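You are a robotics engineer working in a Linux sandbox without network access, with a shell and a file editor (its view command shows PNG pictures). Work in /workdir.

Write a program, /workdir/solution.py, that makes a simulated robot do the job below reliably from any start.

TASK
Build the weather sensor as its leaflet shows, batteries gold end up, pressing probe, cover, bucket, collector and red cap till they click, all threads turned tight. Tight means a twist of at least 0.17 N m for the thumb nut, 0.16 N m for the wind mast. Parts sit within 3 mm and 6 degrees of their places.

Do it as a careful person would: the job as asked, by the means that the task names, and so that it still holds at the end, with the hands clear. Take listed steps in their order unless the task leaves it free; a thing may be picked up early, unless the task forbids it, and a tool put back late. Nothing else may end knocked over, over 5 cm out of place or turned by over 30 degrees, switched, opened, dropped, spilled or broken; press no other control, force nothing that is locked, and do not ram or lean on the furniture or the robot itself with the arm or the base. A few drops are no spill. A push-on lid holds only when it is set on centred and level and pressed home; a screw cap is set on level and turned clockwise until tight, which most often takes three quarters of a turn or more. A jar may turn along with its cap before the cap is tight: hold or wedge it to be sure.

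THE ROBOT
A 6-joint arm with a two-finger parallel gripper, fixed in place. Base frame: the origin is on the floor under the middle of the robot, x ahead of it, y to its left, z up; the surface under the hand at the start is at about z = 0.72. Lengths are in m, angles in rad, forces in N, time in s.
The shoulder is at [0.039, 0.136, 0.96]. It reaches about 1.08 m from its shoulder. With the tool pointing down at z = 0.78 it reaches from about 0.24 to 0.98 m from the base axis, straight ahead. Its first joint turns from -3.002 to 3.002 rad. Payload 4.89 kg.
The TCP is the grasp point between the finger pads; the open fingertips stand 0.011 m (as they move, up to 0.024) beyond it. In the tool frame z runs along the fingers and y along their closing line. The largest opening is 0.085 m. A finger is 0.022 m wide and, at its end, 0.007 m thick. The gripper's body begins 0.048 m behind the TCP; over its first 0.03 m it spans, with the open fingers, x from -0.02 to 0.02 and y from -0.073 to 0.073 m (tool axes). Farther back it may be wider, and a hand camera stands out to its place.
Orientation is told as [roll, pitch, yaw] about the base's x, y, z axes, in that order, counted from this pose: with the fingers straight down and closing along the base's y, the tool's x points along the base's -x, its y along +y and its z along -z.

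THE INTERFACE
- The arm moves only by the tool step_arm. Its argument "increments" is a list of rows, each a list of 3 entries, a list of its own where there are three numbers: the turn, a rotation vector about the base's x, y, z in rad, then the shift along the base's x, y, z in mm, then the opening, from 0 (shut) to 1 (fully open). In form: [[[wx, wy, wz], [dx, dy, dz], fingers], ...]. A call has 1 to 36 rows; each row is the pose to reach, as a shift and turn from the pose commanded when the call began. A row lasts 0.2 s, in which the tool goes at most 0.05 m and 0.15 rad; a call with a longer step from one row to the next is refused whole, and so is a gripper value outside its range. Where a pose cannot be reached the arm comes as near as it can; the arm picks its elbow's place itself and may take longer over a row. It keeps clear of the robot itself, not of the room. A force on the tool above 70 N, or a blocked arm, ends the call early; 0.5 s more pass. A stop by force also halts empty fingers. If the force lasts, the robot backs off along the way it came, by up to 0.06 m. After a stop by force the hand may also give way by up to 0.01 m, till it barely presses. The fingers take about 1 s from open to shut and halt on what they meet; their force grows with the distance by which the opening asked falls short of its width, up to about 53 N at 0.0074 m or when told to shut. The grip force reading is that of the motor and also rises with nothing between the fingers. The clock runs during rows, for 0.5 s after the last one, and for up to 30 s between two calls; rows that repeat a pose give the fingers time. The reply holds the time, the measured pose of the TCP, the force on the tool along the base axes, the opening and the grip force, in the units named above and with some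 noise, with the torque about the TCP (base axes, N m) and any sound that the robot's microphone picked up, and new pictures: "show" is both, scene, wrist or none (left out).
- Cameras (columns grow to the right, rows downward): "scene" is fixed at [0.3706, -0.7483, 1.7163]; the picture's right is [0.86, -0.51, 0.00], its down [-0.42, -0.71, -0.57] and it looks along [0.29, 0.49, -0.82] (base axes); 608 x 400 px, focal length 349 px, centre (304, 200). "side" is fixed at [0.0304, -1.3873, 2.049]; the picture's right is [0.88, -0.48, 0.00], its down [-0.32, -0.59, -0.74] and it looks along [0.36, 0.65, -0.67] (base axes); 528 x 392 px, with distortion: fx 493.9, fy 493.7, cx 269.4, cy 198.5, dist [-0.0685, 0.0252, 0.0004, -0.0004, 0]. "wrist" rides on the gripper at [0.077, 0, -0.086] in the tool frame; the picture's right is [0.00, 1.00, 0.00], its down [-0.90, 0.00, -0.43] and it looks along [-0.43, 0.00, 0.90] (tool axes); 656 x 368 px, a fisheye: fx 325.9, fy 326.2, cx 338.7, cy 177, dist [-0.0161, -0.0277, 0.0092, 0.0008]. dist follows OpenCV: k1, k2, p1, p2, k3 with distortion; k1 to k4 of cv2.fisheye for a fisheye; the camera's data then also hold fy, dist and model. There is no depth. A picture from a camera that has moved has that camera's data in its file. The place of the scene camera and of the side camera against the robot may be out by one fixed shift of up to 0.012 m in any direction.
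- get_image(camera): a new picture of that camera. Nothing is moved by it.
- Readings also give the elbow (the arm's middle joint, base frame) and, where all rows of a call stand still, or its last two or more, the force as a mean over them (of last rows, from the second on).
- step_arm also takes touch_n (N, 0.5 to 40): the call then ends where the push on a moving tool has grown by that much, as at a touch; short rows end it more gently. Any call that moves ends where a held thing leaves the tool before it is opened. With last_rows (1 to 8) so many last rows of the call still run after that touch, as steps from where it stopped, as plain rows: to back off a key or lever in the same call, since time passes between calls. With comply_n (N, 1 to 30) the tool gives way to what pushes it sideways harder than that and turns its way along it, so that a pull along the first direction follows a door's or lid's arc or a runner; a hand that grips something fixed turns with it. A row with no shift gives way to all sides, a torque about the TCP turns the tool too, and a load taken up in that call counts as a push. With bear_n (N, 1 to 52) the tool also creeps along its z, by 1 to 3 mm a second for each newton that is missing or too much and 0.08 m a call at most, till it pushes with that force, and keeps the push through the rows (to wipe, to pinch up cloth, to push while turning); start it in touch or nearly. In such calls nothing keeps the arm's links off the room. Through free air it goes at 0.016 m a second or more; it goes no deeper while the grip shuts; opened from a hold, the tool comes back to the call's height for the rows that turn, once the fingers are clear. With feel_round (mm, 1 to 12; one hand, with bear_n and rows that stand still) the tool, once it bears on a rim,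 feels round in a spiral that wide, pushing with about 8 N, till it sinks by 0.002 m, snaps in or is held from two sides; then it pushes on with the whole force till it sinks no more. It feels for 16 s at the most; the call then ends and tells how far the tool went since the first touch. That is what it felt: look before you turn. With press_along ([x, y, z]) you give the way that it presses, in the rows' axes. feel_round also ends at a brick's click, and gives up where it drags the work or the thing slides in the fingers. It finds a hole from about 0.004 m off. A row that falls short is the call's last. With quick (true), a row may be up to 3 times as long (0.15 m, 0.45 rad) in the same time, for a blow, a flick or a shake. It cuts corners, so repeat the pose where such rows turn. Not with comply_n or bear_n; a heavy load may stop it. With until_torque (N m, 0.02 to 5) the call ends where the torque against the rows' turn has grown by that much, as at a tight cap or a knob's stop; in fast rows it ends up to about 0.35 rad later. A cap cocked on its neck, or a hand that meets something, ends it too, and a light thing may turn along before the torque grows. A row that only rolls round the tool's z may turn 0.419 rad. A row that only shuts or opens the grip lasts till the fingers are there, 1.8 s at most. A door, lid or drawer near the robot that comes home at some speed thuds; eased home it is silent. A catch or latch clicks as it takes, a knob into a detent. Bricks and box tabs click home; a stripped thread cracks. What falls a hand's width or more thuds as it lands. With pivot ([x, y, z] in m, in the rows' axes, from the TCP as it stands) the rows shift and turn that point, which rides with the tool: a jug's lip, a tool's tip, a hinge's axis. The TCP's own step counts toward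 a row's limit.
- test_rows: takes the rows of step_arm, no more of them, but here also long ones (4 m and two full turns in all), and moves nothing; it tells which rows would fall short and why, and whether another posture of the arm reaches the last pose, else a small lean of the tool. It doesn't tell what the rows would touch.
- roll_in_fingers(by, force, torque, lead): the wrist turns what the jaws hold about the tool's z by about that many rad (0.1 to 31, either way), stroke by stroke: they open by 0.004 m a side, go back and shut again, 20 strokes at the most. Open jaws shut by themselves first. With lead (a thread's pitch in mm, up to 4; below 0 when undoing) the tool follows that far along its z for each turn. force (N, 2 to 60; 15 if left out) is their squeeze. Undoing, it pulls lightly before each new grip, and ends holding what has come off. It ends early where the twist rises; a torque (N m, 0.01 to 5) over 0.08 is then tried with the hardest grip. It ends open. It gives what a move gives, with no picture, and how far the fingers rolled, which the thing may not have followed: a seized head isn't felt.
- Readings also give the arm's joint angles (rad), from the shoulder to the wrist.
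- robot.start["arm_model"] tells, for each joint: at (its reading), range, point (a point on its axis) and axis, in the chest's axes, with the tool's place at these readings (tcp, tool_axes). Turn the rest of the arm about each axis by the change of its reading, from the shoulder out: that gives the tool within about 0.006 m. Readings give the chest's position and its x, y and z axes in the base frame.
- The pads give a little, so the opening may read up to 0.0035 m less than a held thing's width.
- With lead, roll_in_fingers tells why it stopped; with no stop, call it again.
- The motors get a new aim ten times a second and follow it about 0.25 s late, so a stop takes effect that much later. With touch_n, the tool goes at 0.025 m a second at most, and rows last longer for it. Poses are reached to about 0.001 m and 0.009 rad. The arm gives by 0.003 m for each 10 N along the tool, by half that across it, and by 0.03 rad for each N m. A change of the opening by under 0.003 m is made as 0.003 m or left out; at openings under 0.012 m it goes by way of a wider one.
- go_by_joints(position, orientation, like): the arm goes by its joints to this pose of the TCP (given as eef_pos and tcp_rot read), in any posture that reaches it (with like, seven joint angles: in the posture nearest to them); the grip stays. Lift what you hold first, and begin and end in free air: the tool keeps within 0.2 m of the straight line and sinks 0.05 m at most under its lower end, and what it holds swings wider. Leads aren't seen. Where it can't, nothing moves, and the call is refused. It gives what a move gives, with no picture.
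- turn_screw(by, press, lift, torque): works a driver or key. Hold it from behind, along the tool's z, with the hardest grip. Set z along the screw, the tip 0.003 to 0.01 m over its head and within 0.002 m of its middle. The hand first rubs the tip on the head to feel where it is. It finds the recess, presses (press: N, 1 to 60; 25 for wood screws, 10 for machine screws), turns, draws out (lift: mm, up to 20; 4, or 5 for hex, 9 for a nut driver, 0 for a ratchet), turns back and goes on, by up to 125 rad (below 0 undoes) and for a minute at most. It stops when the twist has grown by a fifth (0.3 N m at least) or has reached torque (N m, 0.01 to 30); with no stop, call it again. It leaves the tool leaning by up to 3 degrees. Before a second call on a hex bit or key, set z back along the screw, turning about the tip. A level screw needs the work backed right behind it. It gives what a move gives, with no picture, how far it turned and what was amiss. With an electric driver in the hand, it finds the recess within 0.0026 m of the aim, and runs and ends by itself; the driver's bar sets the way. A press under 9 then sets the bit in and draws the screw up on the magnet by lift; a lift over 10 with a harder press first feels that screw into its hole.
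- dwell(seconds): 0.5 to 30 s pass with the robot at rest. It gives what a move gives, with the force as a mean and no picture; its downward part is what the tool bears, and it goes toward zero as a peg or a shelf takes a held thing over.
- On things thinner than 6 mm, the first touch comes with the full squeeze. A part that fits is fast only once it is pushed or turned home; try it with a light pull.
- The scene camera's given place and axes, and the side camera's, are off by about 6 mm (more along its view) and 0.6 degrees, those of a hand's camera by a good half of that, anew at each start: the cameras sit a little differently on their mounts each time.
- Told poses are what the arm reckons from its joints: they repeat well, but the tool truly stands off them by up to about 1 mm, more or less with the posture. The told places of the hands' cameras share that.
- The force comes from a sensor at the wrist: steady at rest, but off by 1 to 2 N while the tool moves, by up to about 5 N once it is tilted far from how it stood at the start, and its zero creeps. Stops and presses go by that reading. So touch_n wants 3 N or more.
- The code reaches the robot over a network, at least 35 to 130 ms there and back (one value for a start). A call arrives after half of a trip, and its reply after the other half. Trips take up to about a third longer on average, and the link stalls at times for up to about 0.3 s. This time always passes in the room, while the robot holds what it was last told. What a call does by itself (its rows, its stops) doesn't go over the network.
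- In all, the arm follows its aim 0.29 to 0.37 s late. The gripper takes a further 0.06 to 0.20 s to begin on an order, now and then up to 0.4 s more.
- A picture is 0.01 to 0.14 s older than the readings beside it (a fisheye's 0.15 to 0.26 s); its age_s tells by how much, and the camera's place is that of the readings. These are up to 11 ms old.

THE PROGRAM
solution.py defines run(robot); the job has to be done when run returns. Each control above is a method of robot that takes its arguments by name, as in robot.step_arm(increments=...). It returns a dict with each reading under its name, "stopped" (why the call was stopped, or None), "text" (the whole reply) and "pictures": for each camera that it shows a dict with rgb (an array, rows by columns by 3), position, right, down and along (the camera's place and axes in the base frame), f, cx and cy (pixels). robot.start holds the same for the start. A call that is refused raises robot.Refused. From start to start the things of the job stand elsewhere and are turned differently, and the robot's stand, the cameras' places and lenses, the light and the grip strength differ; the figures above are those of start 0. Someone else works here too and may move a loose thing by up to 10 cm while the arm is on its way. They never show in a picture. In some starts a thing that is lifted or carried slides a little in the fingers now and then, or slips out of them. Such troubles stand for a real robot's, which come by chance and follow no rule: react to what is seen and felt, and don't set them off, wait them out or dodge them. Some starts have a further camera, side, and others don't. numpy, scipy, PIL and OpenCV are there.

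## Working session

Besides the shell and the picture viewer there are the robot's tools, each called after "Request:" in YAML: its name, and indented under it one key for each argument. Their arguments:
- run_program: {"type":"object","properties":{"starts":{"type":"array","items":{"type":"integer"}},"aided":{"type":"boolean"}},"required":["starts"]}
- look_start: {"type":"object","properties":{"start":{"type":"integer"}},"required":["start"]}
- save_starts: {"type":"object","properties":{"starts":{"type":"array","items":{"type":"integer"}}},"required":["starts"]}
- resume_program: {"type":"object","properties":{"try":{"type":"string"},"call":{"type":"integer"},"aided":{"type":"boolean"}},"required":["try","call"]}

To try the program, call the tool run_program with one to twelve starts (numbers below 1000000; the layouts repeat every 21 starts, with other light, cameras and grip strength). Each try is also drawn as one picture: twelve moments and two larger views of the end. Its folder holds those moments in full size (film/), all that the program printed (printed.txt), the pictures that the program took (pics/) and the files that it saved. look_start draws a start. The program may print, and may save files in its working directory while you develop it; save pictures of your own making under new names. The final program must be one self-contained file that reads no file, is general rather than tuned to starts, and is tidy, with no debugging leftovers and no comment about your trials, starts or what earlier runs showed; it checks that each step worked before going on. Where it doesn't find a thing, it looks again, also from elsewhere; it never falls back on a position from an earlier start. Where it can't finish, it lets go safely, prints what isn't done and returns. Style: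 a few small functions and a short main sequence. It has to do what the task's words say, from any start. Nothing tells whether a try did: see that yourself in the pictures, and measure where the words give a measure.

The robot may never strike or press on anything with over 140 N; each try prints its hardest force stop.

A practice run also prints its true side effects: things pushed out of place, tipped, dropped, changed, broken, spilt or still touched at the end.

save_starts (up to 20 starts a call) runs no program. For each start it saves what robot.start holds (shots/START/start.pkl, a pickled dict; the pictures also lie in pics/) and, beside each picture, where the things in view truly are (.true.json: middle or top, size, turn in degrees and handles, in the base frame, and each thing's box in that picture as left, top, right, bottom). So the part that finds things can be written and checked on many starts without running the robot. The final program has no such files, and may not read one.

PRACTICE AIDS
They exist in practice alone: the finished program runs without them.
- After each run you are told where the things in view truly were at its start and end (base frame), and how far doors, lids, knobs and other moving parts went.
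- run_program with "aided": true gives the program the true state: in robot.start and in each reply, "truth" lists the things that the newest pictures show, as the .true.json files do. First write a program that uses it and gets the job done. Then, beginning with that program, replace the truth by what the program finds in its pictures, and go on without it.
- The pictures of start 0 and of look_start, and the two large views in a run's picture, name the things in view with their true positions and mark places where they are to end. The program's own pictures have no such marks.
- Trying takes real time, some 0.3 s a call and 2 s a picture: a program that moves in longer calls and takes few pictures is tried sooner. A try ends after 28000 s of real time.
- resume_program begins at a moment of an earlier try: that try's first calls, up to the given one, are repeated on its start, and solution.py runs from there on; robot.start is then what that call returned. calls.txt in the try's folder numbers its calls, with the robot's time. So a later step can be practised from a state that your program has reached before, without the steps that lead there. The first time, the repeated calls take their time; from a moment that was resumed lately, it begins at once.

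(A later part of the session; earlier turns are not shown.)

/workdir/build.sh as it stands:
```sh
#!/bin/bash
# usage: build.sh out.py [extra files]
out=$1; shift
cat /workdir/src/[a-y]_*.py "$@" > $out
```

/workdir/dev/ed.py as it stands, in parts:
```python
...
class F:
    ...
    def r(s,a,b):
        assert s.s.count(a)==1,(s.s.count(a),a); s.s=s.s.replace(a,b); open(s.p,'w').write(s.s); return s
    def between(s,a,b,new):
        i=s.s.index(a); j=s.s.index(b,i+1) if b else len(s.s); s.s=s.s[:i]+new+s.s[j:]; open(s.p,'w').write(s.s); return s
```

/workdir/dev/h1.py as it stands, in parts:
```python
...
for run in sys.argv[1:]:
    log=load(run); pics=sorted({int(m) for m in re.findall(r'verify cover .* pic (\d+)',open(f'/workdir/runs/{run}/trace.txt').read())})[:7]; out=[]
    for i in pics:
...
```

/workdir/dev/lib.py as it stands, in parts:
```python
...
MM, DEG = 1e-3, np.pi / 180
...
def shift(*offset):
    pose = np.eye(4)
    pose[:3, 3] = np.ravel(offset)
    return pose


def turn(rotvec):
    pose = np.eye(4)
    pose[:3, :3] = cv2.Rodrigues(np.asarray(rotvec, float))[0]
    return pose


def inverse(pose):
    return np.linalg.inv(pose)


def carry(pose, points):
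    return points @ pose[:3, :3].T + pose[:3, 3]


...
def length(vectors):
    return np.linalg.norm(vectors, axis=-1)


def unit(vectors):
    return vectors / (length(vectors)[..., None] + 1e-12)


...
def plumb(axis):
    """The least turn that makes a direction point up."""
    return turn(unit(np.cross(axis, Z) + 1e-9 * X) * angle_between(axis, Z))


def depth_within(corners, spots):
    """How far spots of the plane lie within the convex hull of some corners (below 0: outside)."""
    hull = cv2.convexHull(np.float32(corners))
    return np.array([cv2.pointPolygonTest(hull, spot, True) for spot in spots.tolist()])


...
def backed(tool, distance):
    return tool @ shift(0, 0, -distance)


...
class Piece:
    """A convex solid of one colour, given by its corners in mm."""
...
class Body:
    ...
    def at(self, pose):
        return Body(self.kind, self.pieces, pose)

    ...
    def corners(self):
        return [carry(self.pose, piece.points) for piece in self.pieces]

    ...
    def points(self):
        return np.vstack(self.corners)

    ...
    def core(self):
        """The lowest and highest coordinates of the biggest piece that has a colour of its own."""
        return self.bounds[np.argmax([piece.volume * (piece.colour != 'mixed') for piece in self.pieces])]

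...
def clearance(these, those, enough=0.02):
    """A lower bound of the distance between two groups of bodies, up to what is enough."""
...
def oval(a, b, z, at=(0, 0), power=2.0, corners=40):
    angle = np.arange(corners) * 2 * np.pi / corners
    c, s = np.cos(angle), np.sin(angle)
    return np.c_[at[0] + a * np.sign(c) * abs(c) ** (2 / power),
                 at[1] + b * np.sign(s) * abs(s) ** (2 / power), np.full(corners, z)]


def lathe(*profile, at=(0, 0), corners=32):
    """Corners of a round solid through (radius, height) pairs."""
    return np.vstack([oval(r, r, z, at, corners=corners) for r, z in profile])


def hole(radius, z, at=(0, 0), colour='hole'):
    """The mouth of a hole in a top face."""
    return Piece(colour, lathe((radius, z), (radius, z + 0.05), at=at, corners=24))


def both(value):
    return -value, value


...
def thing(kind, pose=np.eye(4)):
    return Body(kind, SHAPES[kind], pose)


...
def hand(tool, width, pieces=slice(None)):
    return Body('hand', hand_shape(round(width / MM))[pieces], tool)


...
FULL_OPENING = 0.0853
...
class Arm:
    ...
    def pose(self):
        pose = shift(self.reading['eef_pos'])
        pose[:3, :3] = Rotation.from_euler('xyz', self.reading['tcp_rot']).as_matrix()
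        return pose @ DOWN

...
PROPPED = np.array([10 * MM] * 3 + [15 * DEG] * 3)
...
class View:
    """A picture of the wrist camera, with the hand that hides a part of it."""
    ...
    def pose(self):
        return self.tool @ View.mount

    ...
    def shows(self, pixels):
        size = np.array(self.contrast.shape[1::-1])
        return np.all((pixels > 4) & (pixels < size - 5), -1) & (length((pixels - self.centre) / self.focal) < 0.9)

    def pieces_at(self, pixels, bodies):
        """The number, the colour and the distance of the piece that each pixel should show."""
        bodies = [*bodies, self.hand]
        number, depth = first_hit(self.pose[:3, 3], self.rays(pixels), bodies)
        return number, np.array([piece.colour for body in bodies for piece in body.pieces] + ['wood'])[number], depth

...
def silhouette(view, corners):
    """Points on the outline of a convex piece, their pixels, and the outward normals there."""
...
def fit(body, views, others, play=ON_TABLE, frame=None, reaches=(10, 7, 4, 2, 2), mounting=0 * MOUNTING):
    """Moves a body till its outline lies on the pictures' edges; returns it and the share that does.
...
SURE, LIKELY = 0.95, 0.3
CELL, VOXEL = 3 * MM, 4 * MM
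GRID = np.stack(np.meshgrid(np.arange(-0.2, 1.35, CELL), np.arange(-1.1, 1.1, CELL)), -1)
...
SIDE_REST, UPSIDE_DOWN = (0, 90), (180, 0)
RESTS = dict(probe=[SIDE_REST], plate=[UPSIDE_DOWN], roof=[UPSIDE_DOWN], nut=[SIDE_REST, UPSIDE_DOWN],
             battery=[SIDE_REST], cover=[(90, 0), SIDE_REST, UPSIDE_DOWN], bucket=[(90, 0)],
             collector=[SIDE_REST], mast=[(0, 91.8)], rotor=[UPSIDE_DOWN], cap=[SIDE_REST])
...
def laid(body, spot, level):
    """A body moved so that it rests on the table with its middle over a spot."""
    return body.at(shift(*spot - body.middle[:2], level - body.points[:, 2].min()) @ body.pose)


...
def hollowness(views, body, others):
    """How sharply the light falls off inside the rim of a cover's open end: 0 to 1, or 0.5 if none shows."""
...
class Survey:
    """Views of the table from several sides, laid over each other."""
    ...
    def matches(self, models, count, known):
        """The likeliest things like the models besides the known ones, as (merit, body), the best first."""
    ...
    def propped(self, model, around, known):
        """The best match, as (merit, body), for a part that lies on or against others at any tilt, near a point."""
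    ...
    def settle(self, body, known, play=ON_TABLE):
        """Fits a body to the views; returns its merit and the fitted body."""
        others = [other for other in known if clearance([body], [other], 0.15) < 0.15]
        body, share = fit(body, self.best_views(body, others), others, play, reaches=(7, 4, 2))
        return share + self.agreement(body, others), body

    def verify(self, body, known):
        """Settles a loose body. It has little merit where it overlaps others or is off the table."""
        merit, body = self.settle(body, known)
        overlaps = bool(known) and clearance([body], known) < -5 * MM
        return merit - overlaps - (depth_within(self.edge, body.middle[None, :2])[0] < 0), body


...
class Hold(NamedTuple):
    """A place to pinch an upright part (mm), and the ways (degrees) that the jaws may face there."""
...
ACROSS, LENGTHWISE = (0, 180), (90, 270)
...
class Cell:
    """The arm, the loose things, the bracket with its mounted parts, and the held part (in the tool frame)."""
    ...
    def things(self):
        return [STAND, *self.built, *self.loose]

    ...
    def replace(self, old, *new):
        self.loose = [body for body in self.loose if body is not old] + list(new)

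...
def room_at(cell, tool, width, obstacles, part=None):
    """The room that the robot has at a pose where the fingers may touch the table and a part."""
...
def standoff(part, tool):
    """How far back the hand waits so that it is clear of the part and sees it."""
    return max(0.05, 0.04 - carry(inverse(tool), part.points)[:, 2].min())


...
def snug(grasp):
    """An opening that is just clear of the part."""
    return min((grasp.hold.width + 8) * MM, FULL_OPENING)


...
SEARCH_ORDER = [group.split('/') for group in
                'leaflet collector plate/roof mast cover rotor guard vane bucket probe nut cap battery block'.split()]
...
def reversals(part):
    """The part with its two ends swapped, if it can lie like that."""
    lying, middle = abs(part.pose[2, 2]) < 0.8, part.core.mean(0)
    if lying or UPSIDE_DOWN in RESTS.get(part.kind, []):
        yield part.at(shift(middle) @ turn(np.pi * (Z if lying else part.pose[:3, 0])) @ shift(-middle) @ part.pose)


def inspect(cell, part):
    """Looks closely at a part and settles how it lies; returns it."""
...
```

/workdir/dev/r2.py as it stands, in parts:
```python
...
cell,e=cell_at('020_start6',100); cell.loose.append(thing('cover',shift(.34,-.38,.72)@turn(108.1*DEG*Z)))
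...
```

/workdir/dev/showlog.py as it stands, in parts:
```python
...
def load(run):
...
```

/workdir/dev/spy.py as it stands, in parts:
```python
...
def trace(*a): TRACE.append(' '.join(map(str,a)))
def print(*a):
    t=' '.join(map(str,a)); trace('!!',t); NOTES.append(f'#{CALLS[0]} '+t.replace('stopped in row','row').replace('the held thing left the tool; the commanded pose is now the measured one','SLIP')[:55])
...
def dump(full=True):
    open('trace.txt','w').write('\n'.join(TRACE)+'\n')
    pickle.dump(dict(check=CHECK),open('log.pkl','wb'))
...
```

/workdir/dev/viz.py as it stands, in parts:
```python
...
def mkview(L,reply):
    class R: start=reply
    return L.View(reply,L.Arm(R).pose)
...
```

View /workdir/v/a.png

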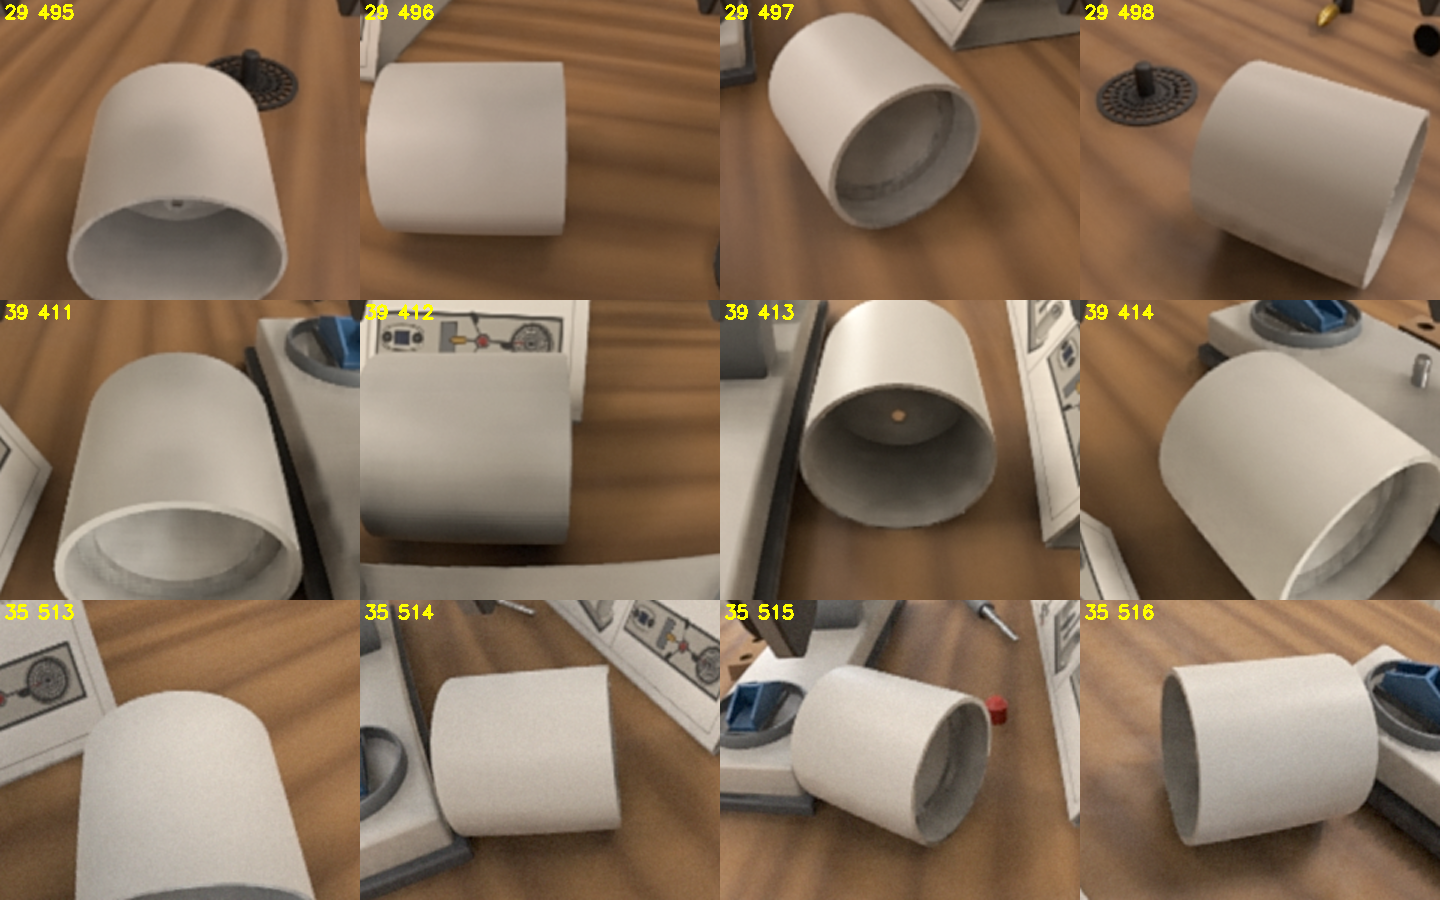

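```bash
cd /workdir && cat dev/r1.py; cat > dev/c1.py <<'E'
import sys; sys.path[:0]=['/workdir','/workdir/dev']
from showlog import *
np.set_printoptions(linewidth=200,precision=2,suppress=True)
cases=[('021_start29',498,(863,94),(0.85,-0.53,0)),('021_start39',414,(815,87),(-0.06,-1,0)),('021_start35',516,(705,122),(-0.95,-0.31,0)),('021_start35',523,(800,96),(0,0,1)),('021_start39',421,(860,-39),(0,0,1)),('021_start27',450,(455,-630),(0,0,1)),('021_start40',498,(759,75),(0,0,1)),('021_start41',445,(686,-92),(0,0,1))]
out=[]
for run,i,xy,ax in cases:
    log=load(run); View.mount=log[i]['mount']; views=[viz.mkview(L,e['reply']) for e in log[i-3:i+1]]
    b=laid(thing('collector',inverse(plumb(unit(np.array(ax,float))))),np.array(xy)*MM,.72)
    b,q=fit(b,views,[],reaches=(7,4,2))
    m=carry(b.pose,np.array([0,0,.0427])); r=b.at(shift(m)@turn(np.pi*b.pose[:3,0])@shift(-m)@b.pose)
    out.append((run,i,View.mount,[e['reply'] for e in log[i-3:i+1]],b.pose,r.pose))
    print(run,i,round(q,2))
    for name,h in(('same',b),('rev',r)):
        for v in views:
            pts,px,nm=silhouette(v,carry(h.pose,oval(40.8,40.8,67.5)*MM))
            seen=(v.pieces_at(px-3*nm,[h])[0]==0)&(v.pieces_at(px+4*nm,[h])[0]>0)&(v.pieces_at(px-3*nm,[h])[2]>length(pts-v.pose[:3,3])-.01)&v.shows(px)
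            if seen.sum()>15:
                way=np.arange(-8,8.1,1); at=np.float32(px[seen][:,None]+way[:,None]*nm[seen][:,None])
                p=np.log(cv2.remap(v.contrast[...,0].copy(),at,None,cv2.INTER_LINEAR)+1)
                d=np.median(p[:,2:]-p[:,:-2],0)
                print('  ',name,seen.sum(),(d*100).round().astype(int))
E
python dev/c1.py
```

```text
import sys; sys.path[:0]=['/workdir','/workdir/dev']
from showlog import *
class R: start=pickle.load(open('/workdir/shots/0/start.pkl','rb'))
def cell_at(run,i):
    log=load(run); e=log[i]; cell=Cell(R); View.mount=e['mount']; T=[thing(*t) for t in e['things'][1:]]
    c=list(pickle.load(open(f'/workdir/runs/{run}/log.pkl','rb'))['check'].values())[0]; vars(cell).update(c['rest'])
    cell.built,cell.loose=T[:1],T[1:]; cell.arm.note(e['reply']); return cell,e
if __name__=='__main__':
    cell,e=cell_at('020_start8',107)
    print([(w.yaw,joints_for(w.tool)[5].round(3)) for w in mounting_ways(cell,thing('battery',STEPS[11].seat(cell)))])
    cell,e=cell_at('020_start6',100); cell.loose.append(thing('cover',shift(.34,-.38,.72)@turn(108.1*DEG*Z)))
    for p in ((333.8,-382,27.3),(285.3,-396.7,69.7),(249.2,-407.9,102.2)):
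        tool=cell.arm.pose; tool[:3,3]=np.array(p)*MM+.72*Z; j=joints_for(tool); print(p,j)
        if j is not None:
            f,r=robot_at(j,.085); print([round(clearance([b],[STAND],.1)*1e3) for b in f+r])
021_start29 498 0.64
   same 31 [0 0 0 0 0 0 0 0 0 0 0 0 0 0 0]
   same 54 [-6 -4 -2  0  7 15 15  8  3  3  4  5  4  3  3]
   same 43 [0 0 0 0 0 0 0 0 0 0 0 0 0 0 0]
   rev 64 [2 2 2 2 2 3 3 3 2 3 3 3 3 2 3]
   rev 42 [0 0 0 0 0 0 0 0 0 0 0 0 0 0 0]
   rev 25 [0 0 0 0 0 0 0 0 0 0 0 0 0 0 0]
021_start39 414 0.72
   same 36 [-1 -2 -1 -1 -1 -1 -1 -1 -1 -1 -1  0  0  0  0]
   same 66 [5 6 6 6 6 7 7 7 7 7 8 8 6 4 5]
   same 46 [ 0 -1  0  0  0  0  0  0  0  0  0  0  0  0  0]
   rev 68 [-3 -2 -3 -4 -3 -2  3  5  5  7  7  7  5  4  3]
   rev 46 [0 0 0 0 0 0 0 0 0 0 0 0 0 0 0]
   rev 50 [ -5  -2  -2  -5 -10  -7   2   9  10  10   9   8   6   6   5]
021_start35 516 0.52
   same 39 [ 0  0  0  0  0  0  0 -1 -1 -1  0 -1 -1 -1  0]
   same 32 [-1  0  0  0  0  0  0  0 -1 -1  0 -1 -1 -1 -1]
   same 41 [0 0 0 0 0 0 0 0 0 0 0 0 0 0 0]
   rev 46 [ 0  0  0  0  0  0  0  0 -1  0  0  0  0 -1  0]
   rev 38 [-5  3  0 -4 -3 -3  2  1  7  9  8  8  7  9  7]
021_start35 523 0.87
   same 59 [4 5 4 3 4 4 4 4 4 4 3 3 3 3 3]
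   same 60 [2 2 3 3 3 3 3 3 3 3 2 3 2 2 2]
   same 60 [3 3 3 3 2 2 3 3 3 3 4 4 2 1 2]
   same 58 [3 3 3 4 3 3 4 4 4 4 3 3 3 2 3]
   rev 27 [-2 -2 -2 -2 -3 -3 -4 -3 -2 -1 -4 -4 -4 -4 -3]
   rev 25 [-1 -3 -2 -2 -2 -2 -3 -3 -4 -3 -2 -3 -3 -4 -4]
   rev 27 [-2 -2 -2 -2 -2 -3 -4 -4 -3 -2 -1 -2 -3 -5 -6]
   rev 28 [-2 -1 -1 -1 -2 -3 -3 -3 -3 -4 -3 -3 -5 -7 -7]
021_start39 421 0.85
   same 60 [4 4 4 4 3 4 4 4 4 4 4 4 4 3 3]
   same 59 [3 2 2 2 2 2 3 3 2 3 4 4 3 2 2]
   same 76 [8 7 7 6 6 5 6 6 5 4 4 3 4 4 3]
   same 61 [4 4 4 4 4 4 4 3 3 3 4 3 2 2 2]
   rev 27 [-2 -2 -3 -2 -2 -3 -2 -3 -3 -5 -4 -3 -4 -5 -5]
   rev 26 [-1 -2 -1 -1 -1 -2 -3 -3 -3 -3 -2 -3 -5 -5 -6]
   rev 27 [-2 -2 -3 -3 -3 -3 -3 -4 -4 -4 -4 -4 -5 -5 -5]
021_start27 450 0.86
   same 60 [-2 -2 -1 -1  1  4  5  5  5  4  4  5  5  4  4]
   same 62 [-3 -2 -2 -5 -4 -2  4  7  7  6  6  7  6  6  6]
   same 60 [-2 -1 -1  0  2  6  8  6  5  5  5  5  5  5  5]
   same 61 [-1 -1 -1 -2  1  1  2  4  4  3  4  4  5  5  4]
   rev 27 [-1 -2 -2 -2 -2 -2 -2 -2 -3 -3 -3 -3 -3 -3 -4]
   rev 27 [-1 -1 -1 -2 -2 -2 -3 -2 -2 -3 -4 -4 -5 -5 -7]
   rev 27 [-1  0 -1 -2 -2 -2 -2 -2 -2 -3 -3 -3 -3 -4 -6]
   rev 26 [-2 -2 -2 -2 -2 -3 -3 -3 -3 -3 -3 -2 -3 -5 -5]
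021_start40 498 0.88
   same 57 [-1 -1 -1  0  2  5  6  5  4  3  5  6  6  5  4]
   same 57 [-1 -1 -1 -4 -8 -6  2  6  6  4  5  5  5  6  4]
   same 57 [-6 -2  0 -1  8 17 10  8  8  7  7  7  8  7  7]
   same 57 [-2 -2 -1  2  8 13 10  7  4  3  4  6  7  8  6]
   rev 27 [-4 -4 -4 -4 -5 -5 -5 -5 -5 -6 -6 -6 -8 -7 -7]
   rev 27 [-2 -1 -1 -1 -2 -3 -3 -3 -3 -2 -3 -3 -4 -5 -5]
   rev 27 [-2 -2 -2 -2 -3 -4 -3 -2 -4 -4 -4 -4 -5 -7 -7]
   rev 27 [-3 -3 -3 -4 -5 -4 -4 -4 -5 -6 -6 -5 -7 -7 -9]
021_start41 445 0.84
   same 57 [-1 -1 -2  0  2  4  5  4  4  4  5  5  5  5  4]
   same 57 [-2 -2 -2 -4 -6 -1  4  6  7  6  6  6  6  7  6]
   same 56 [-2 -1  0  3 11 12  8  6  6  5  6  6  7  7  6]
   same 57 [-1 -1 -2 -1  0  3  5  4  5  6  6  6  7  6  5]
   rev 28 [-2 -3 -4 -3 -3 -3 -3 -3 -3 -3 -3 -3 -4 -4 -4]
   rev 28 [-1 -1 -2 -2 -2 -2 -2 -3 -2 -3 -4 -4 -4 -5 -6]
   rev 29 [-1 -1 -2 -2 -2 -2 -3 -3 -3 -3 -3 -4 -5 -5 -6]
   rev 27 [-2 -3 -3 -3 -3 -3 -4 -5 -5 -5 -5 -5 -6 -7 -7]
```

```bash
cd /workdir && cp -r src src_021 && cat dev/ed.py && PYTHONPATH=dev python - <<'E'
from ed import *
F('b').r("""    rings = lathe((41, 67), (43, 67), (41, 85.3), (42.9, 85.3), corners=56).reshape(4, 56, 3)
""","""    rings = lathe((41, 0), (43.1, 0), (41, 85.3), (42.9, 85.3), corners=56).reshape(4, 56, 3)
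""").r("""    'collector': [Piece('white', lathe((43.1, 0), (43, 67.4), corners=56)), *map(wall_sector, range(14))],
""","""    'collector': [Piece('white', lathe((42, 17.9), (42, 67.4))), hole(41, 67.4, colour='white'),
                  *map(wall_sector, range(14))],
""")
e=F('e')
e.r("""             collector=[SIDE_REST], mast=[(0, 91.8)], rotor=[UPSIDE_DOWN], cap=[SIDE_REST])
""","""             collector=[SIDE_REST, UPSIDE_DOWN], guard=[UPSIDE_DOWN, (142, 0)], mast=[(0, 91.8)],
             vane=[(90, 0)], rotor=[UPSIDE_DOWN], cap=[SIDE_REST])
# Parts whose ends differ only by the shade at the edge of their second piece: the weights of the
# light at some pixels from that edge, and the weighted sum that tells the one end from the other.
END_MARKS = dict(cover=({-4: -1, 2.5: 1}, 0.69), collector=({-7: 1, -1: -2, 5: 1}, 0.1))
""")
e.between("def hollowness(","class Survey:",'''def end_mark(views, body, others):
    """How clearly the shade shows that a part's ends are where they should be: 0 to 1, or 0.5 if unknown."""
    sums = []
    for view in views if body.kind in END_MARKS else ():
        weights, telling = END_MARKS[body.kind]
        _, pixels, normals = silhouette(view, body.corners[1])
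        spots = np.int32([pixels + out * normals + 0.5 for out in weights])
        inner, outer = (view.pieces_at(ring, [body, *others])[0] for ring in spots[[0, -1]])
        seen = (inner == 1) & (outer != 1) & (outer >= 0) & (outer < len(body.pieces)) & view.shows(spots).all(0)
        if seen.sum() > 25 and cv2.contourArea(np.float32(pixels)) > 1500:
            light = np.log(cv2.blur(view.contrast, (2, 2))[spots[:, seen, 1], spots[:, seen, 0], 0] + 1)
            sums.append(np.percentile(list(weights.values()) @ light, 75) / telling)
    return 1 - 0.5 ** max(*sums, 0) if sums else 0.5


''')
e.r('''    def matches(self, models, count, known):
        """The likeliest things like the models besides the known ones, as (merit, body), the best first."""
''','''    def matches(self, models, count, known, around=None):
        """The likeliest things like the models besides the known ones, as (merit, body), the best first."""
''').r('''iterations=3)
        found, sure = [], []
''','''iterations=3)
        if around is not None:
            best *= length(GRID - around[:2]) < VICINITY
        found, sure = [], []
''').r("CELL, VOXEL = 3 * MM, 4 * MM","CELL, VOXEL, VICINITY = 3 * MM, 4 * MM, 0.13")
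e.r('''        return max((match for match in leads if -5 * MM < clearance([match[1]], known) < 5 * MM),
''','''        supports = [*known, table_at(self.level)]
        return max((match for match in leads if abs(clearance([match[1]], supports)) < 5 * MM),
''')
e.r('''        return merit - overlaps - (depth_within(self.edge, body.middle[None, :2])[0] < 0), body
''','''        off_table = depth_within(self.edge, body.middle[None, :2])[0] < 0
        return merit - overlaps - off_table - 0.1 * (body.pose[2, 2] < -0.9), body
''')
F('b').r('''def tip(width):''','''def table_at(level):
    return thing('table', shift(0, 0, level))


def tip(width):''')
f=F('f')
f.r('''    table = thing('table', shift(0, 0, cell.level))
    return min(clearance(fingers, obstacles), clearance(rest, [*obstacles, table] + ([part] if part else [])))
''','''    solid = [*obstacles, table_at(cell.level)] + ([part] if part else [])
    return min(clearance(fingers, obstacles), clearance(rest, solid))
''').r("[*cell.things, thing('table', shift(0, 0, cell.level))]","[*cell.things, table_at(cell.level)]").r("arm, table = cell.arm, thing('table', shift(0, 0, cell.level))","arm, table = cell.arm, table_at(cell.level)")
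f.r('''    'collector': [Hold(80, 4, out=41), Hold(80, 4, out=-41)], 'guard': [Hold(20, 14)],
    'mast': [Hold(149, 11.8), Hold(70, 22, mounts=False)],
    'vane': [Hold(20, 21.8, ACROSS)], 'rotor': [Hold(37, 21.2)], 'cap': [Hold(11, 17.6)],
''','''    'collector': [Hold(height, 4, out=out, mounts=height > 40) for height in (80, 5) for out in both(41)],
    'guard': [Hold(20, 14), Hold(1, 77.6, mounts=False)],
    'mast': [Hold(149, 11.8), Hold(70, 22, mounts=False)],
    'vane': [Hold(20, 21.8, ACROSS), Hold(25, 21.8, LENGTHWISE, mounts=False)],
    'rotor': [Hold(37, 21.2), Hold(3, 21.2, mounts=False)], 'cap': [Hold(11, 17.6)],
''')
f.r('''        grasp, opening = grasp._replace(tool=backed(grasp.tool, shallow)), min((grasp.hold.width + slack) * MM, FULL_OPENING)
        if all(room_at(cell, backed(grasp.tool, back), opening, obstacles, part) > margin
               for back in np.linspace(0, standoff(part, grasp.tool), 3)):
            yield grasp._replace(opening=opening)
''','''        tool, opening = backed(grasp.tool, shallow), min((grasp.hold.width + slack) * MM, FULL_OPENING)
        if clearance([hand(tool, snug(grasp), slice(2))], [part]) > 0 and all(
                room_at(cell, backed(tool, back), opening, obstacles, part) > margin
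                for back in np.linspace(0, standoff(part, tool), 3)):
            yield grasp._replace(tool=tool, opening=opening)
''').r("clearance([placed], [part, *robot], 0.06)","clearance([placed], [part, other, *robot], 0.06)")
g=F('g')
g.between("    cell.loose = []\n    for needed","def close_views",'''    cell.loose, missing = [], list(kinds)
    for needed, group in product((SURE, LIKELY), SEARCH_ORDER):
        models, count = [thing(kind) for kind in group if kind in missing], sum(map(missing.count, group))
        for merit, body in survey.matches(models, count, cell.built + cell.loose) if count else ():
            if merit > needed and body.kind in missing:
                missing.remove(body.kind)
                cell.loose.append(body)


''')
g.between("    leads = [part] + [body for _, body in survey.matches","    if merit < LIKELY:\n        raise",'''
    def best_of(matches):
        return max(matches, key=lambda match: match[0] + end_mark(views, match[1], others))

    leads = [part] + [body for _, body in survey.matches([thing(part.kind)], 1, others, part.middle)[:1]]
    merit, seen = best_of(survey.verify(way, others) for lead in leads for way in either_way(lead))
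    if merit < 0.7 or clearance([seen], others) < 8 * MM:
        tilted_merit, tilted = survey.propped(thing(part.kind), (part if merit < LIKELY else seen).middle, others)
        if tilted_merit > max(merit + 0.2, 0.6):
            merit, seen = best_of(survey.settle(way, others, PROPPED) for way in either_way(tilted))
''')
g.between("def reversals(part):","def inspect(",'''def either_way(part):
    """The part, and the part with its two ends swapped if it can lie like that."""
    yield part
    lying, middle = abs(part.pose[2, 2]) < 0.8, part.core.mean(0)
    if lying or UPSIDE_DOWN in RESTS.get(part.kind, []):
        axis = unit(Z - part.pose[2, 2] * part.pose[:3, 2]) if lying else part.pose[:3, 0]
        yield part.at(shift(middle) @ turn(np.pi * axis) @ shift(-middle) @ part.pose)


''')
E
./build.sh dev/lib.py; sed -n '/^def either_way/,/^def seek/p' src/g_look.py; cat dev/r2.py | head -40
```

```text
"""tiny edit helper"""
class F:
    def __init__(s,name):
        import glob; s.p=glob.glob(f'/workdir/src/{name}_*.py')[0] if len(name)==1 else name; s.s=open(s.p).read()
    def r(s,a,b):
        assert s.s.count(a)==1,(s.s.count(a),a); s.s=s.s.replace(a,b); open(s.p,'w').write(s.s); return s
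    def between(s,a,b,new):
        i=s.s.index(a); j=s.s.index(b,i+1) if b else len(s.s); s.s=s.s[:i]+new+s.s[j:]; open(s.p,'w').write(s.s); return s
def either_way(part):
    """The part, and the part with its two ends swapped if it can lie like that."""
    yield part
    lying, middle = abs(part.pose[2, 2]) < 0.8, part.core.mean(0)
    if lying or UPSIDE_DOWN in RESTS.get(part.kind, []):
        axis = unit(Z - part.pose[2, 2] * part.pose[:3, 2]) if lying else part.pose[:3, 0]
        yield part.at(shift(middle) @ turn(np.pi * axis) @ shift(-middle) @ part.pose)


def inspect(cell, part):
    """Looks closely at a part and settles how it lies; returns it."""
    views, others = close_views(cell, part), cell.others(part)
    survey = Survey(views, cell.level, cell.edge)

    def best_of(matches):
        return max(matches, key=lambda match: match[0] + end_mark(views, match[1], others))

    leads = [part] + [body for _, body in survey.matches([thing(part.kind)], 1, others, part.middle)[:1]]
    merit, seen = best_of(survey.verify(way, others) for lead in leads for way in either_way(lead))
    if merit < 0.7 or clearance([seen], others) < 8 * MM:
        tilted_merit, tilted = survey.propped(thing(part.kind), (part if merit < LIKELY else seen).middle, others)
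        if tilted_merit > max(merit + 0.2, 0.6):
            merit, seen = best_of(survey.settle(way, others, PROPPED) for way in either_way(tilted))
    if merit < LIKELY:
        raise Trouble(f'the {part.kind} is not where it was')
    cell.replace(part, seen)
    return seen


def seek(cell, kind, spots):
from r1 import *
import time
cell,e=cell_at('020_start6',100); cell.loose.append(thing('cover',shift(.34,-.38,.72)@turn(108.1*DEG*Z)))
for p in ((285.3,-396.7,69.7),(249.2,-407.9,102.2)):
    tool=cell.arm.pose; tool[:3,3]=np.array(p)*MM+.72*Z; cell.arm.aim=tool; cell.arm.reading={**cell.arm.reading,'opening':.085}
    t=time.time(); print(len(route(cell,shift(.5,0,1.1)@DOWN)),time.time()-t)
for run,ii,kind,at in (('019_start15',range(138,142),'battery',(.76,-.5)),('019_start12',range(99,103),'plate',(.84,-.03)),('019_start13',range(127,131),'mast',(.82,.22)),('019_start12',range(175,179),'cover',(.34,-.56))):
    log=load(run); View.mount=log[ii[0]]['mount']; V=[viz.mkview(L,log[i]['reply']) for i in ii]
    T=[b for b in (thing(*t) for t in log[ii[0]]['things']) if b.kind!=kind or length(b.middle[:2]-at)>.07]
    S=Survey(V,.72,cell.edge); t=time.time(); _s=S.settle; R=[]
    S.settle=lambda *a:(R.append(_s(*a)),R[-1])[1]
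    S.propped(thing(kind),np.array(at),T); print(kind,f'{time.time()-t:.0f}s',np.round([r[0] for r in R],1).tolist()); print([(round(float(q),2),(b.middle*1e3).round().tolist(),b.pose[:3,2].round(2).tolist()) for q,b in R[-4:-2]])
```

```bash
cd /workdir && PYTHONPATH=dev python - <<'E'
from ed import *
F('g').between("    lying, middle = abs(","def inspect(",'''    lying = abs(part.pose[2, 2]) < 0.8 and part.kind not in END_MARKS
    if lying or UPSIDE_DOWN in RESTS.get(part.kind, []):
        axis, middle = Z if lying else part.pose[:3, 0], part.core.mean(0)
        swapped = part.at(shift(middle) @ turn(np.pi * axis) @ shift(-middle) @ part.pose)
        yield laid(swapped, swapped.middle[:2], part.points[:, 2].min())


''')
E
./build.sh dev/lib.py; cat > dev/i1.py <<'E'
"""offline inspect: RUN kind[,kind] [pic,pic]"""
from r1 import *
import re,time
run=sys.argv[1]; kinds=sys.argv[2].split(','); log=load(run)
c=list(pickle.load(open(f'/workdir/runs/{run}/log.pkl','rb'))['check'].values())[0]
lines=[(m[1],int(m[3]),m[2],m[4]) for m in re.finditer(r'inspected (\w+) (.*) pic (\d+) (.*)',open(f'/workdir/runs/{run}/trace.txt').read()) if m[1] in kinds]
if len(sys.argv)>3: lines=[(kinds[0],int(i),'','') for i in sys.argv[3].split(',')]
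out={}
for kind,i,old,true in lines:
    e=log[i]; cell=Cell(R); View.mount=e['mount']; vars(cell).update(c['rest']); T=[thing(*t) for t in e['things'][1:]]
    cell.built,cell.loose=T[:1],T[1:]
    V=[viz.mkview(L,log[j]['reply']) for j in range(i-3,i+1)]
    def meet(V):
        P=[np.eye(3)-np.outer(v.tool[:3,2],v.tool[:3,2]) for v in V]; x=np.linalg.lstsq(sum(P),sum(p@v.tool[:3,3] for p,v in zip(P,V)),rcond=None)[0]
        return x,max(length(p@(x-v.tool[:3,3])) for p,v in zip(P,V))
    while len(V)>2 and meet(V)[1]>.006: V=V[1:]
    at=meet(V)[0]; near=[b for b in cell.loose if length(b.middle-at)<.008 and (b.kind==kind or {b.kind,kind}=={'plate','roof'})]
    if near and near[0].kind!=kind: cell.replace(near[0]); near=[]
    part=near[0] if near else laid(thing(kind),at[:2],cell.level)
    L.close_views=lambda *a:V; marks=[]; em=end_mark
    L.end_mark=lambda *a:(marks.append(round(float(em(*a)),2)),marks[-1])[1]
    t=time.time()
    try: r=inspect(cell,part); new=f'{(r.middle*1e3).round().astype(int).tolist()} {r.pose[:3,2].round(2).tolist()}'; out[i]=(cell,r)
    except Trouble as x: new=str(x)
    print(run[-2:],kind,i,old.replace('.0,',','),true,'->',new,marks if kind in END_MARKS else '',f'{time.time()-t:.0f}s',flush=True)
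for i,(cell,r) in out.items(): pickle.dump(([(b.kind,b.pose) for b in cell.things[1:] if b is not r],(r.kind,r.pose),c['rest']),open(f'/workdir/v/insp_{run[-2:]}_{i}.pkl','wb'))
E
cd dev; (for s in 27 29 35 39 40 41; do python i1.py 021_start$s collector; done; python i1.py 021_start25 rotor 577;  python i1.py 021_start32 plate 305,313; python i1.py 021_start35 mast 611) > ../v/o1.txt 2>&1 &
(for s in 25 27 29 32 35 39 40 41; do python i1.py 021_start$s cover; done;  python i1.py 021_start27 guard 486,490; python i1.py 021_start27 vane 661; python i1.py 021_start41 vane 546; python i1.py 021_start39 rotor 563) > ../v/o2.txt 2>&1; wait; cat ../v/o1.txt ../v/o2.txt
```

```text
27 collector 450 [455, -630, 793.0] [0, 0, 1.0] [] -> the collector is not where it was [0.81, 0.5, 0.0, 0.5] 32s
29 collector 494 [863, 95, 763.0] [0.85, -0.53, 0.0] [] -> the collector is not where it was [0.5, 0.5, 0.5, 0.5] 26s
29 collector 498 [863, 94, 763.0] [0.85, -0.53, 0.0] [] -> the collector is not where it was [0.5, 0.5, 0.5, 0.5] 24s
29 collector 576 [863, 94, 763.0] [0.85, -0.53, 0.0] [] -> the collector is not where it was [0.5, 0.5, 0.5, 0.5] 24s
29 collector 652 [863, 94, 763.0] [0.85, -0.53, 0.0] [] -> the collector is not where it was [0.5, 0.5, 0.5, 0.5] 24s
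35 collector 503 [650, 104, 779.0] [-0.22, -0.23, -0.95] [] -> [657, 112, 810] [0.22, 0.22, 0.95] [0.29, 0.5, 0.24, 0.5, 0.89, 0.5] 36s
35 collector 507 [650, 105, 779.0] [-0.22, -0.23, -0.95] [] -> the collector is not where it was [0.5, 0.5, 0.16, 0.5] 33s
35 collector 511 [650, 104, 779.0] [-0.22, -0.23, -0.95] [] -> the collector is not where it was [0.5, 0.5, 0.24, 0.5] 31s
35 collector 516 [705, 122, 762.0] [-0.95, -0.31, 0.0] [] -> [720, 142, 765] [0.0, 0.0, 1.0] [0.5, 0.5, 1.0, 0.5] 36s
35 collector 523 [800, 96, 794.0] [0, 0, 1.0] [] -> the collector is not where it was [0.5, 0.5, 0.5, 0.5] 36s
39 collector 410 [815, 87, 763.0] [-0.06, -1, 0.0] [] -> the collector is not where it was [0.5, 0.5, 0.5, 0.5] 51s
39 collector 414 [815, 87, 763.0] [-0.06, -1, 0.0] [] -> the collector is not where it was [0.5, 0.5, 0.48, 0.5] 44s
39 collector 421 [860, -39, 794.0] [0, 0, 1.0] [] -> the collector is not where it was [0.5, 0.5, 0.5, 0.5] 33s
40 collector 498 [759, 75, 793.0] [0, 0, 1.0] [] -> the collector is not where it was [0.89, 0.5, 0.16, 0.5] 26s
41 collector 445 [686, -92, 793.0] [0, 0, 1.0] [] -> the collector is not where it was [0.92, 0.5, 0.0, 0.5] 24s
25 rotor 577   -> the rotor is not where it was  13s
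32 plate 305   -> [571, -321, 741] [0.22, -0.26, 0.94]  17s
32 plate 313   -> [570, -321, 741] [0.21, -0.26, 0.94]  18s
35 mast 611   -> the mast is not where it was  9s
25 cover 382 [502, -249, 737.0] [0.83, 0.55, 0.0] [] -> [502, -249, 737] [0.83, 0.55, -0.0] [0.42, 0.62, 0.41, 0.62] 5s
25 cover 389 [540, -260, 734.0] [0, 0, 1.0] [] -> [540, -260, 734] [0.0, 0.0, 1.0] [0.5, 0.09, 0.5, 0.09] 6s
25 cover 411 [618, -220, 737.0] [0.99, -0.16, 0.0] [] -> [618, -220, 737] [0.99, -0.16, 0.0] [0.38, 0.78, 0.78, 0.38] 16s
25 cover 415 [619, -220, 737.0] [0.99, -0.16, 0.0] [] -> [619, -220, 737] [0.99, -0.16, 0.0] [0.85, 0.36, 0.85, 0.36] 11s
25 cover 422 [699, 220, 737.0] [0.63, 0.78, 0.0] [] -> [699, 220, 737] [0.63, 0.78, 0.0] [0.64, 0.21, 0.64, 0.21] 7s
25 cover 429 [701, 219, 734.0] [0, 0, 1.0] [] -> [701, 219, 734] [0.0, 0.0, 1.0] [0.5, 0.05, 0.5, 0.05] 6s
27 cover 326 [354, -330, 737.0] [-0.47, 0.88, 0.0] [] -> [354, -330, 737] [-0.47, 0.88, 0.0] [0.78, 0.15, 0.78, 0.15] 6s
27 cover 347 [308, -388, 737.0] [-0.48, 0.88, 0.0] [] -> [308, -388, 737] [-0.48, 0.88, 0.0] [0.8, 0.23, 0.8, 0.23] 5s
27 cover 351 [308, -389, 737.0] [-0.48, 0.88, 0.0] [] -> [308, -389, 737] [-0.48, 0.88, 0.0] [0.79, 0.23, 0.79, 0.23] 5s
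27 cover 358 [320, -380, 737.0] [0.52, 0.85, 0.0] [] -> [320, -380, 737] [0.52, 0.85, 0.0] [0.82, 0.15, 0.82, 0.15] 5s
27 cover 382 [308, -363, 734.0] [0, 0, 1.0] [] -> [308, -363, 734] [0.0, 0.0, 1.0] [0.5, 0.15, 0.5, 0.05] 8s
29 cover 115 [595, 42, 736.0] [0.14, -0.99, 0.0] [] -> [595, 42, 736] [0.14, -0.99, -0.0] [0.23, 0.78, 0.13, 0.84] 10s
29 cover 207 [595, 43, 736.0] [0.14, -0.99, 0.0] [] -> [595, 43, 736] [0.14, -0.99, 0.0] [0.23, 0.74, 0.11, 0.01] 10s
29 cover 265 [595, 42, 736.0] [0.14, -0.99, 0.0] [] -> [595, 42, 736] [0.14, -0.99, 0.0] [0.27, 0.76, 0.72, 0.27] 10s
29 cover 387 [595, 42, 736.0] [0.15, -0.99, 0.0] [] -> [595, 42, 736] [0.15, -0.99, 0.0] [0.84, 0.2, 0.84, 0.2] 5s
29 cover 410 [624, 59, 736.0] [-0.52, -0.85, 0.0] [] -> [624, 59, 736] [-0.52, -0.85, 0.0] [0.85, 0.2, 0.85, 0.2] 10s
29 cover 414 [623, 59, 736.0] [-0.52, -0.85, 0.0] [] -> [623, 59, 736] [-0.52, -0.85, 0.0] [0.85, 0.26, 0.85, 0.26] 10s
29 cover 421 [680, 300, 734.0] [0, 0, 1.0] [] -> [680, 300, 734] [0.0, 0.0, 1.0] [0.5, 0.09, 0.5, 0.09] 5s
32 cover 414 [465, -412, 736.0] [0.34, 0.94, 0.0] [] -> [465, -412, 736] [0.34, 0.94, 0.0] [0.81, 0.12, 0.81, 0.12] 6s
32 cover 437 [460, -410, 733.0] [0, 0, 1.0] [] -> [460, -410, 733] [0.0, 0.0, 1.0] [0.5, 0.03, 0.5, 0.03] 6s
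35 cover 399 [562, -81, 737.0] [-0.76, 0.65, 0.0] [] -> [562, -81, 737] [-0.76, 0.65, 0.0] [0.62, 0.29, 0.63, 0.29] 5s
35 cover 406 [600, -79, 734.0] [-0, 0, 1.0] [] -> [600, -79, 734] [-0.0, 0.0, 1.0] [0.5, 0.05, 0.5, 0.05] 8s
35 cover 430 [515, 105, 765.0] [-0.35, -0.81, 0.47] [] -> [515, 105, 765] [-0.35, -0.81, 0.47] [0.09, 0.01, 0.06, 0.01, 0.5, 0.04] 18s
35 cover 434 [515, 105, 765.0] [-0.36, -0.81, 0.47] [] -> [515, 105, 765] [-0.36, -0.81, 0.47] [0.5, 0.03, 0.02, 0.14] 16s
35 cover 441 [580, -80, 734.0] [0, 0, 1.0] [] -> [580, -80, 734] [0.0, 0.0, 1.0] [0.5, 0.02, 0.5, 0.02] 5s
39 cover 311 [514, -40, 737.0] [0.97, -0.24, 0.0] [] -> [514, -40, 737] [0.97, -0.24, -0.0] [0.18, 0.77, 0.77, 0.18] 6s
39 cover 334 [524, -48, 734.0] [0, 0, 1.0] [] -> [524, -48, 734] [0.0, 0.0, 1.0] [0.5, 0.19, 0.5, 0.19] 5s
40 cover 396 [497, -16, 737.0] [0.71, 0.71, 0.0] [] -> [497, -16, 737] [0.71, 0.71, 0.0] [0.33, 0.81, 0.81, 0.33] 5s
40 cover 403 [799, 180, 734.0] [-0, -0, 1.0] [] -> [799, 180, 734] [-0.0, -0.0, 1.0] [0.5, 0.09, 0.5, 0.09] 6s
40 cover 425 [589, 335, 734.0] [0, 0, 1.0] [] -> [589, 335, 734] [0.0, 0.0, 1.0] [0.5, 0.0, 0.5, 0.01] 21s
40 cover 432 [479, 520, 734.0] [0, 0, 1.0] [] -> [479, 520, 734] [0.0, 0.0, 1.0] [0.5, 0.09, 0.5, 0.01] 14s
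41 cover 366 [574, 147, 745.0] [0.6, 0, 0.8] [] -> [574, 147, 745] [0.6, 0.0, 0.8] [0.5, 0.01, 0.03, 0.04, 0.5, 0.16] 19s
41 cover 370 [574, 147, 745.0] [0.6, 0.01, 0.8] [] -> [574, 147, 745] [0.6, 0.01, 0.8] [0.5, 0.18, 0.5, 0.0] 18s
27 guard 486   -> [377, -665, 740] [0.16, 0.6, -0.79]  5s
27 guard 490   -> [377, -665, 740] [0.15, 0.6, -0.79]  6s
27 vane 661   -> [510, -302, 735] [0.0, 0.0, 1.0]  20s
41 vane 546   -> [774, 172, 731] [0.91, 0.41, 0.0]  21s
39 rotor 563   -> [508, -35, 743] [0.0, -0.0, -1.0]  3s
```

```bash
cd /workdir/dev && sed -i 's/length(b.middle-at)<.008/length(b.middle-at)<(.045 if kind=="collector" else .008)/' i1.py && (for s in 27 29 35 39 40 41; do python i1.py 021_start$s collector; done) > ../v/o1.txt 2>&1 &
cd /workdir/dev && cat > i2.py <<'E'
from r1 import *
for run,i,kind,at in (('021_start25',577,'rotor',(.603,-.186)),('021_start35',611,'mast',None)):
    log=load(run); View.mount=log[i]['mount']; V=[viz.mkview(L,log[j]['reply']) for j in range(i-3,i+1)]
    c=list(pickle.load(open(f'/workdir/runs/{run}/log.pkl','rb'))['check'].values())[0]
    T=[b for b in (thing(*t) for t in log[i]['things']) if b.kind!=kind]
    if at is None: at=carry(T[1].pose,np.array([.034,.042,0]))[:2]
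    print([b.kind for b in T if b.kind in('block',)],at)
    S=Survey(V,.72,c['rest']['edge']); _s=S.settle; R_=[]
    S.settle=lambda *a:(R_.append(_s(*a)),R_[-1])[1]
    S.propped(thing(kind),np.array(at),T); print(kind,np.round([r[0] for r in R_],1).tolist()); print([(round(float(q),2),(b.middle*1e3).round().tolist(),b.pose[:3,2].round(2).tolist(),round(clearance([b],T)*1e3)) for q,b in R_[-4:]])
E
python i2.py; wait; cat ../v/o1.txt
```

```text
[] (0.603, -0.186)
rotor [0.9, 0.5, 0.0, 0.0, 0.4, 1.2, 0.2, 0.1, 0.1, 0.2, 0.2, 0.2, 0.4, 0.0, 0.7, 0.6, 0.2, 0.2, 0.0, 0.1, 0.1, 0.1, 0.2, 0.4, 0.3, 0.1, 0.0, 0.2, 0.3, -0.0, 1.2, 1.2, 1.2, 0.7, 0.6, 1.2, 0.8, 0.4, 1.2, 1.2, 1.2, 1.2]
[(1.16, [604.0, -175.0, 760.0], [-0.0, -0.0, 1.0], 11), (1.16, [604.0, -175.0, 760.0], [-0.0, -0.0, 1.0], 11), (1.17, [603.0, -174.0, 760.0], [-0.0, -0.0, 1.0], 11), (1.16, [604.0, -174.0, 760.0], [-0.0, -0.0, 1.0], 11)]
['block'] [0.58772794 0.18626353]
mast [0.0, 0.1, 0.0, 0.1, 0.0, 0.1, 0.1, 0.1, 0.1, 0.1, 0.0, 0.2, 0.0, 0.2, 0.3, 0.1, 0.2, 0.1, 0.1, 0.2, 0.1, 0.2, 0.3, 0.3, 0.2, 0.2, 0.3, 0.3, 0.1, 0.1, 0.3, 0.3, 0.3, 0.3, 0.3, 0.2, 0.2, 0.2, 0.3, 0.3, 0.3, 0.3]
[(0.33, [665.0, 73.0, 770.0], [0.47, 0.01, -0.88], -18), (0.3, [665.0, 69.0, 778.0], [0.57, -0.23, -0.79], -9), (0.32, [666.0, 78.0, 775.0], [0.59, -0.1, -0.8], -17), (0.3, [669.0, 82.0, 772.0], [0.51, 0.1, -0.86], -17)]
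27 collector 450 [455, -630, 793.0] [0, 0, 1.0] [] -> [455, -630, 764] [0.0, 0.0, 1.0] [0.92, 0.5, 0.92, 0.5] 5s
29 collector 494 [863, 95, 763.0] [0.85, -0.53, 0.0] [] -> [838, 110, 763] [0.85, -0.53, 0.0] [0.33, 0.22, 0.22, 0.33] 5s
29 collector 498 [863, 94, 763.0] [0.85, -0.53, 0.0] [] -> [838, 110, 763] [0.85, -0.53, 0.0] [0.33, 0.2, 0.33, 0.2] 5s
29 collector 576 [863, 94, 763.0] [0.85, -0.53, 0.0] [] -> [838, 110, 763] [0.85, -0.53, 0.0] [0.31, 0.3, 0.31, 0.3] 5s
29 collector 652 [863, 94, 763.0] [0.85, -0.53, 0.0] [] -> [838, 110, 763] [0.85, -0.53, 0.0] [0.47, 0.21, 0.47, 0.21] 5s
35 collector 503 [650, 104, 779.0] [-0.22, -0.23, -0.95] [] -> [657, 112, 810] [0.22, 0.22, 0.95] [0.29, 0.5, 0.24, 0.5, 0.89, 0.5] 34s
35 collector 507 [650, 105, 779.0] [-0.22, -0.23, -0.95] [] -> [657, 112, 810] [0.22, 0.23, 0.95] [0.5, 0.87, 0.28, 0.5] 32s
35 collector 511 [650, 104, 779.0] [-0.22, -0.23, -0.95] [] -> [657, 112, 810] [0.22, 0.23, 0.95] [0.5, 0.89, 0.19, 0.5] 28s
35 collector 516 [705, 122, 762.0] [-0.95, -0.31, 0.0] [] -> [736, 132, 762] [0.95, 0.31, 0.0] [0.5, 0.58, 0.9, 0.5, 0.5, 0.9] 19s
35 collector 523 [800, 96, 794.0] [0, 0, 1.0] [] -> [800, 96, 761] [-0.0, -0.0, -1.0] [0.32, 0.5, 0.32, 0.5] 5s
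39 collector 410 [815, 87, 763.0] [-0.06, -1, 0.0] [] -> [817, 119, 763] [0.06, 1.0, -0.0] [0.37, 0.98, 0.98, 0.37] 7s
39 collector 414 [815, 87, 763.0] [-0.06, -1, 0.0] [] -> [817, 119, 763] [0.05, 1.0, -0.0] [0.41, 0.97, 0.41, 0.97] 7s
39 collector 421 [860, -39, 794.0] [0, 0, 1.0] [] -> [860, -39, 761] [-0.0, -0.0, -1.0] [0.34, 0.5, 0.3, 0.5] 16s
40 collector 498 [759, 75, 793.0] [0, 0, 1.0] [] -> [759, 75, 764] [0.0, 0.0, 1.0] [0.9, 0.5, 0.9, 0.5] 5s
41 collector 445 [686, -92, 793.0] [0, 0, 1.0] [] -> [686, -92, 764] [0.0, 0.0, 1.0] [0.9, 0.5, 0.9, 0.5] 5s
```

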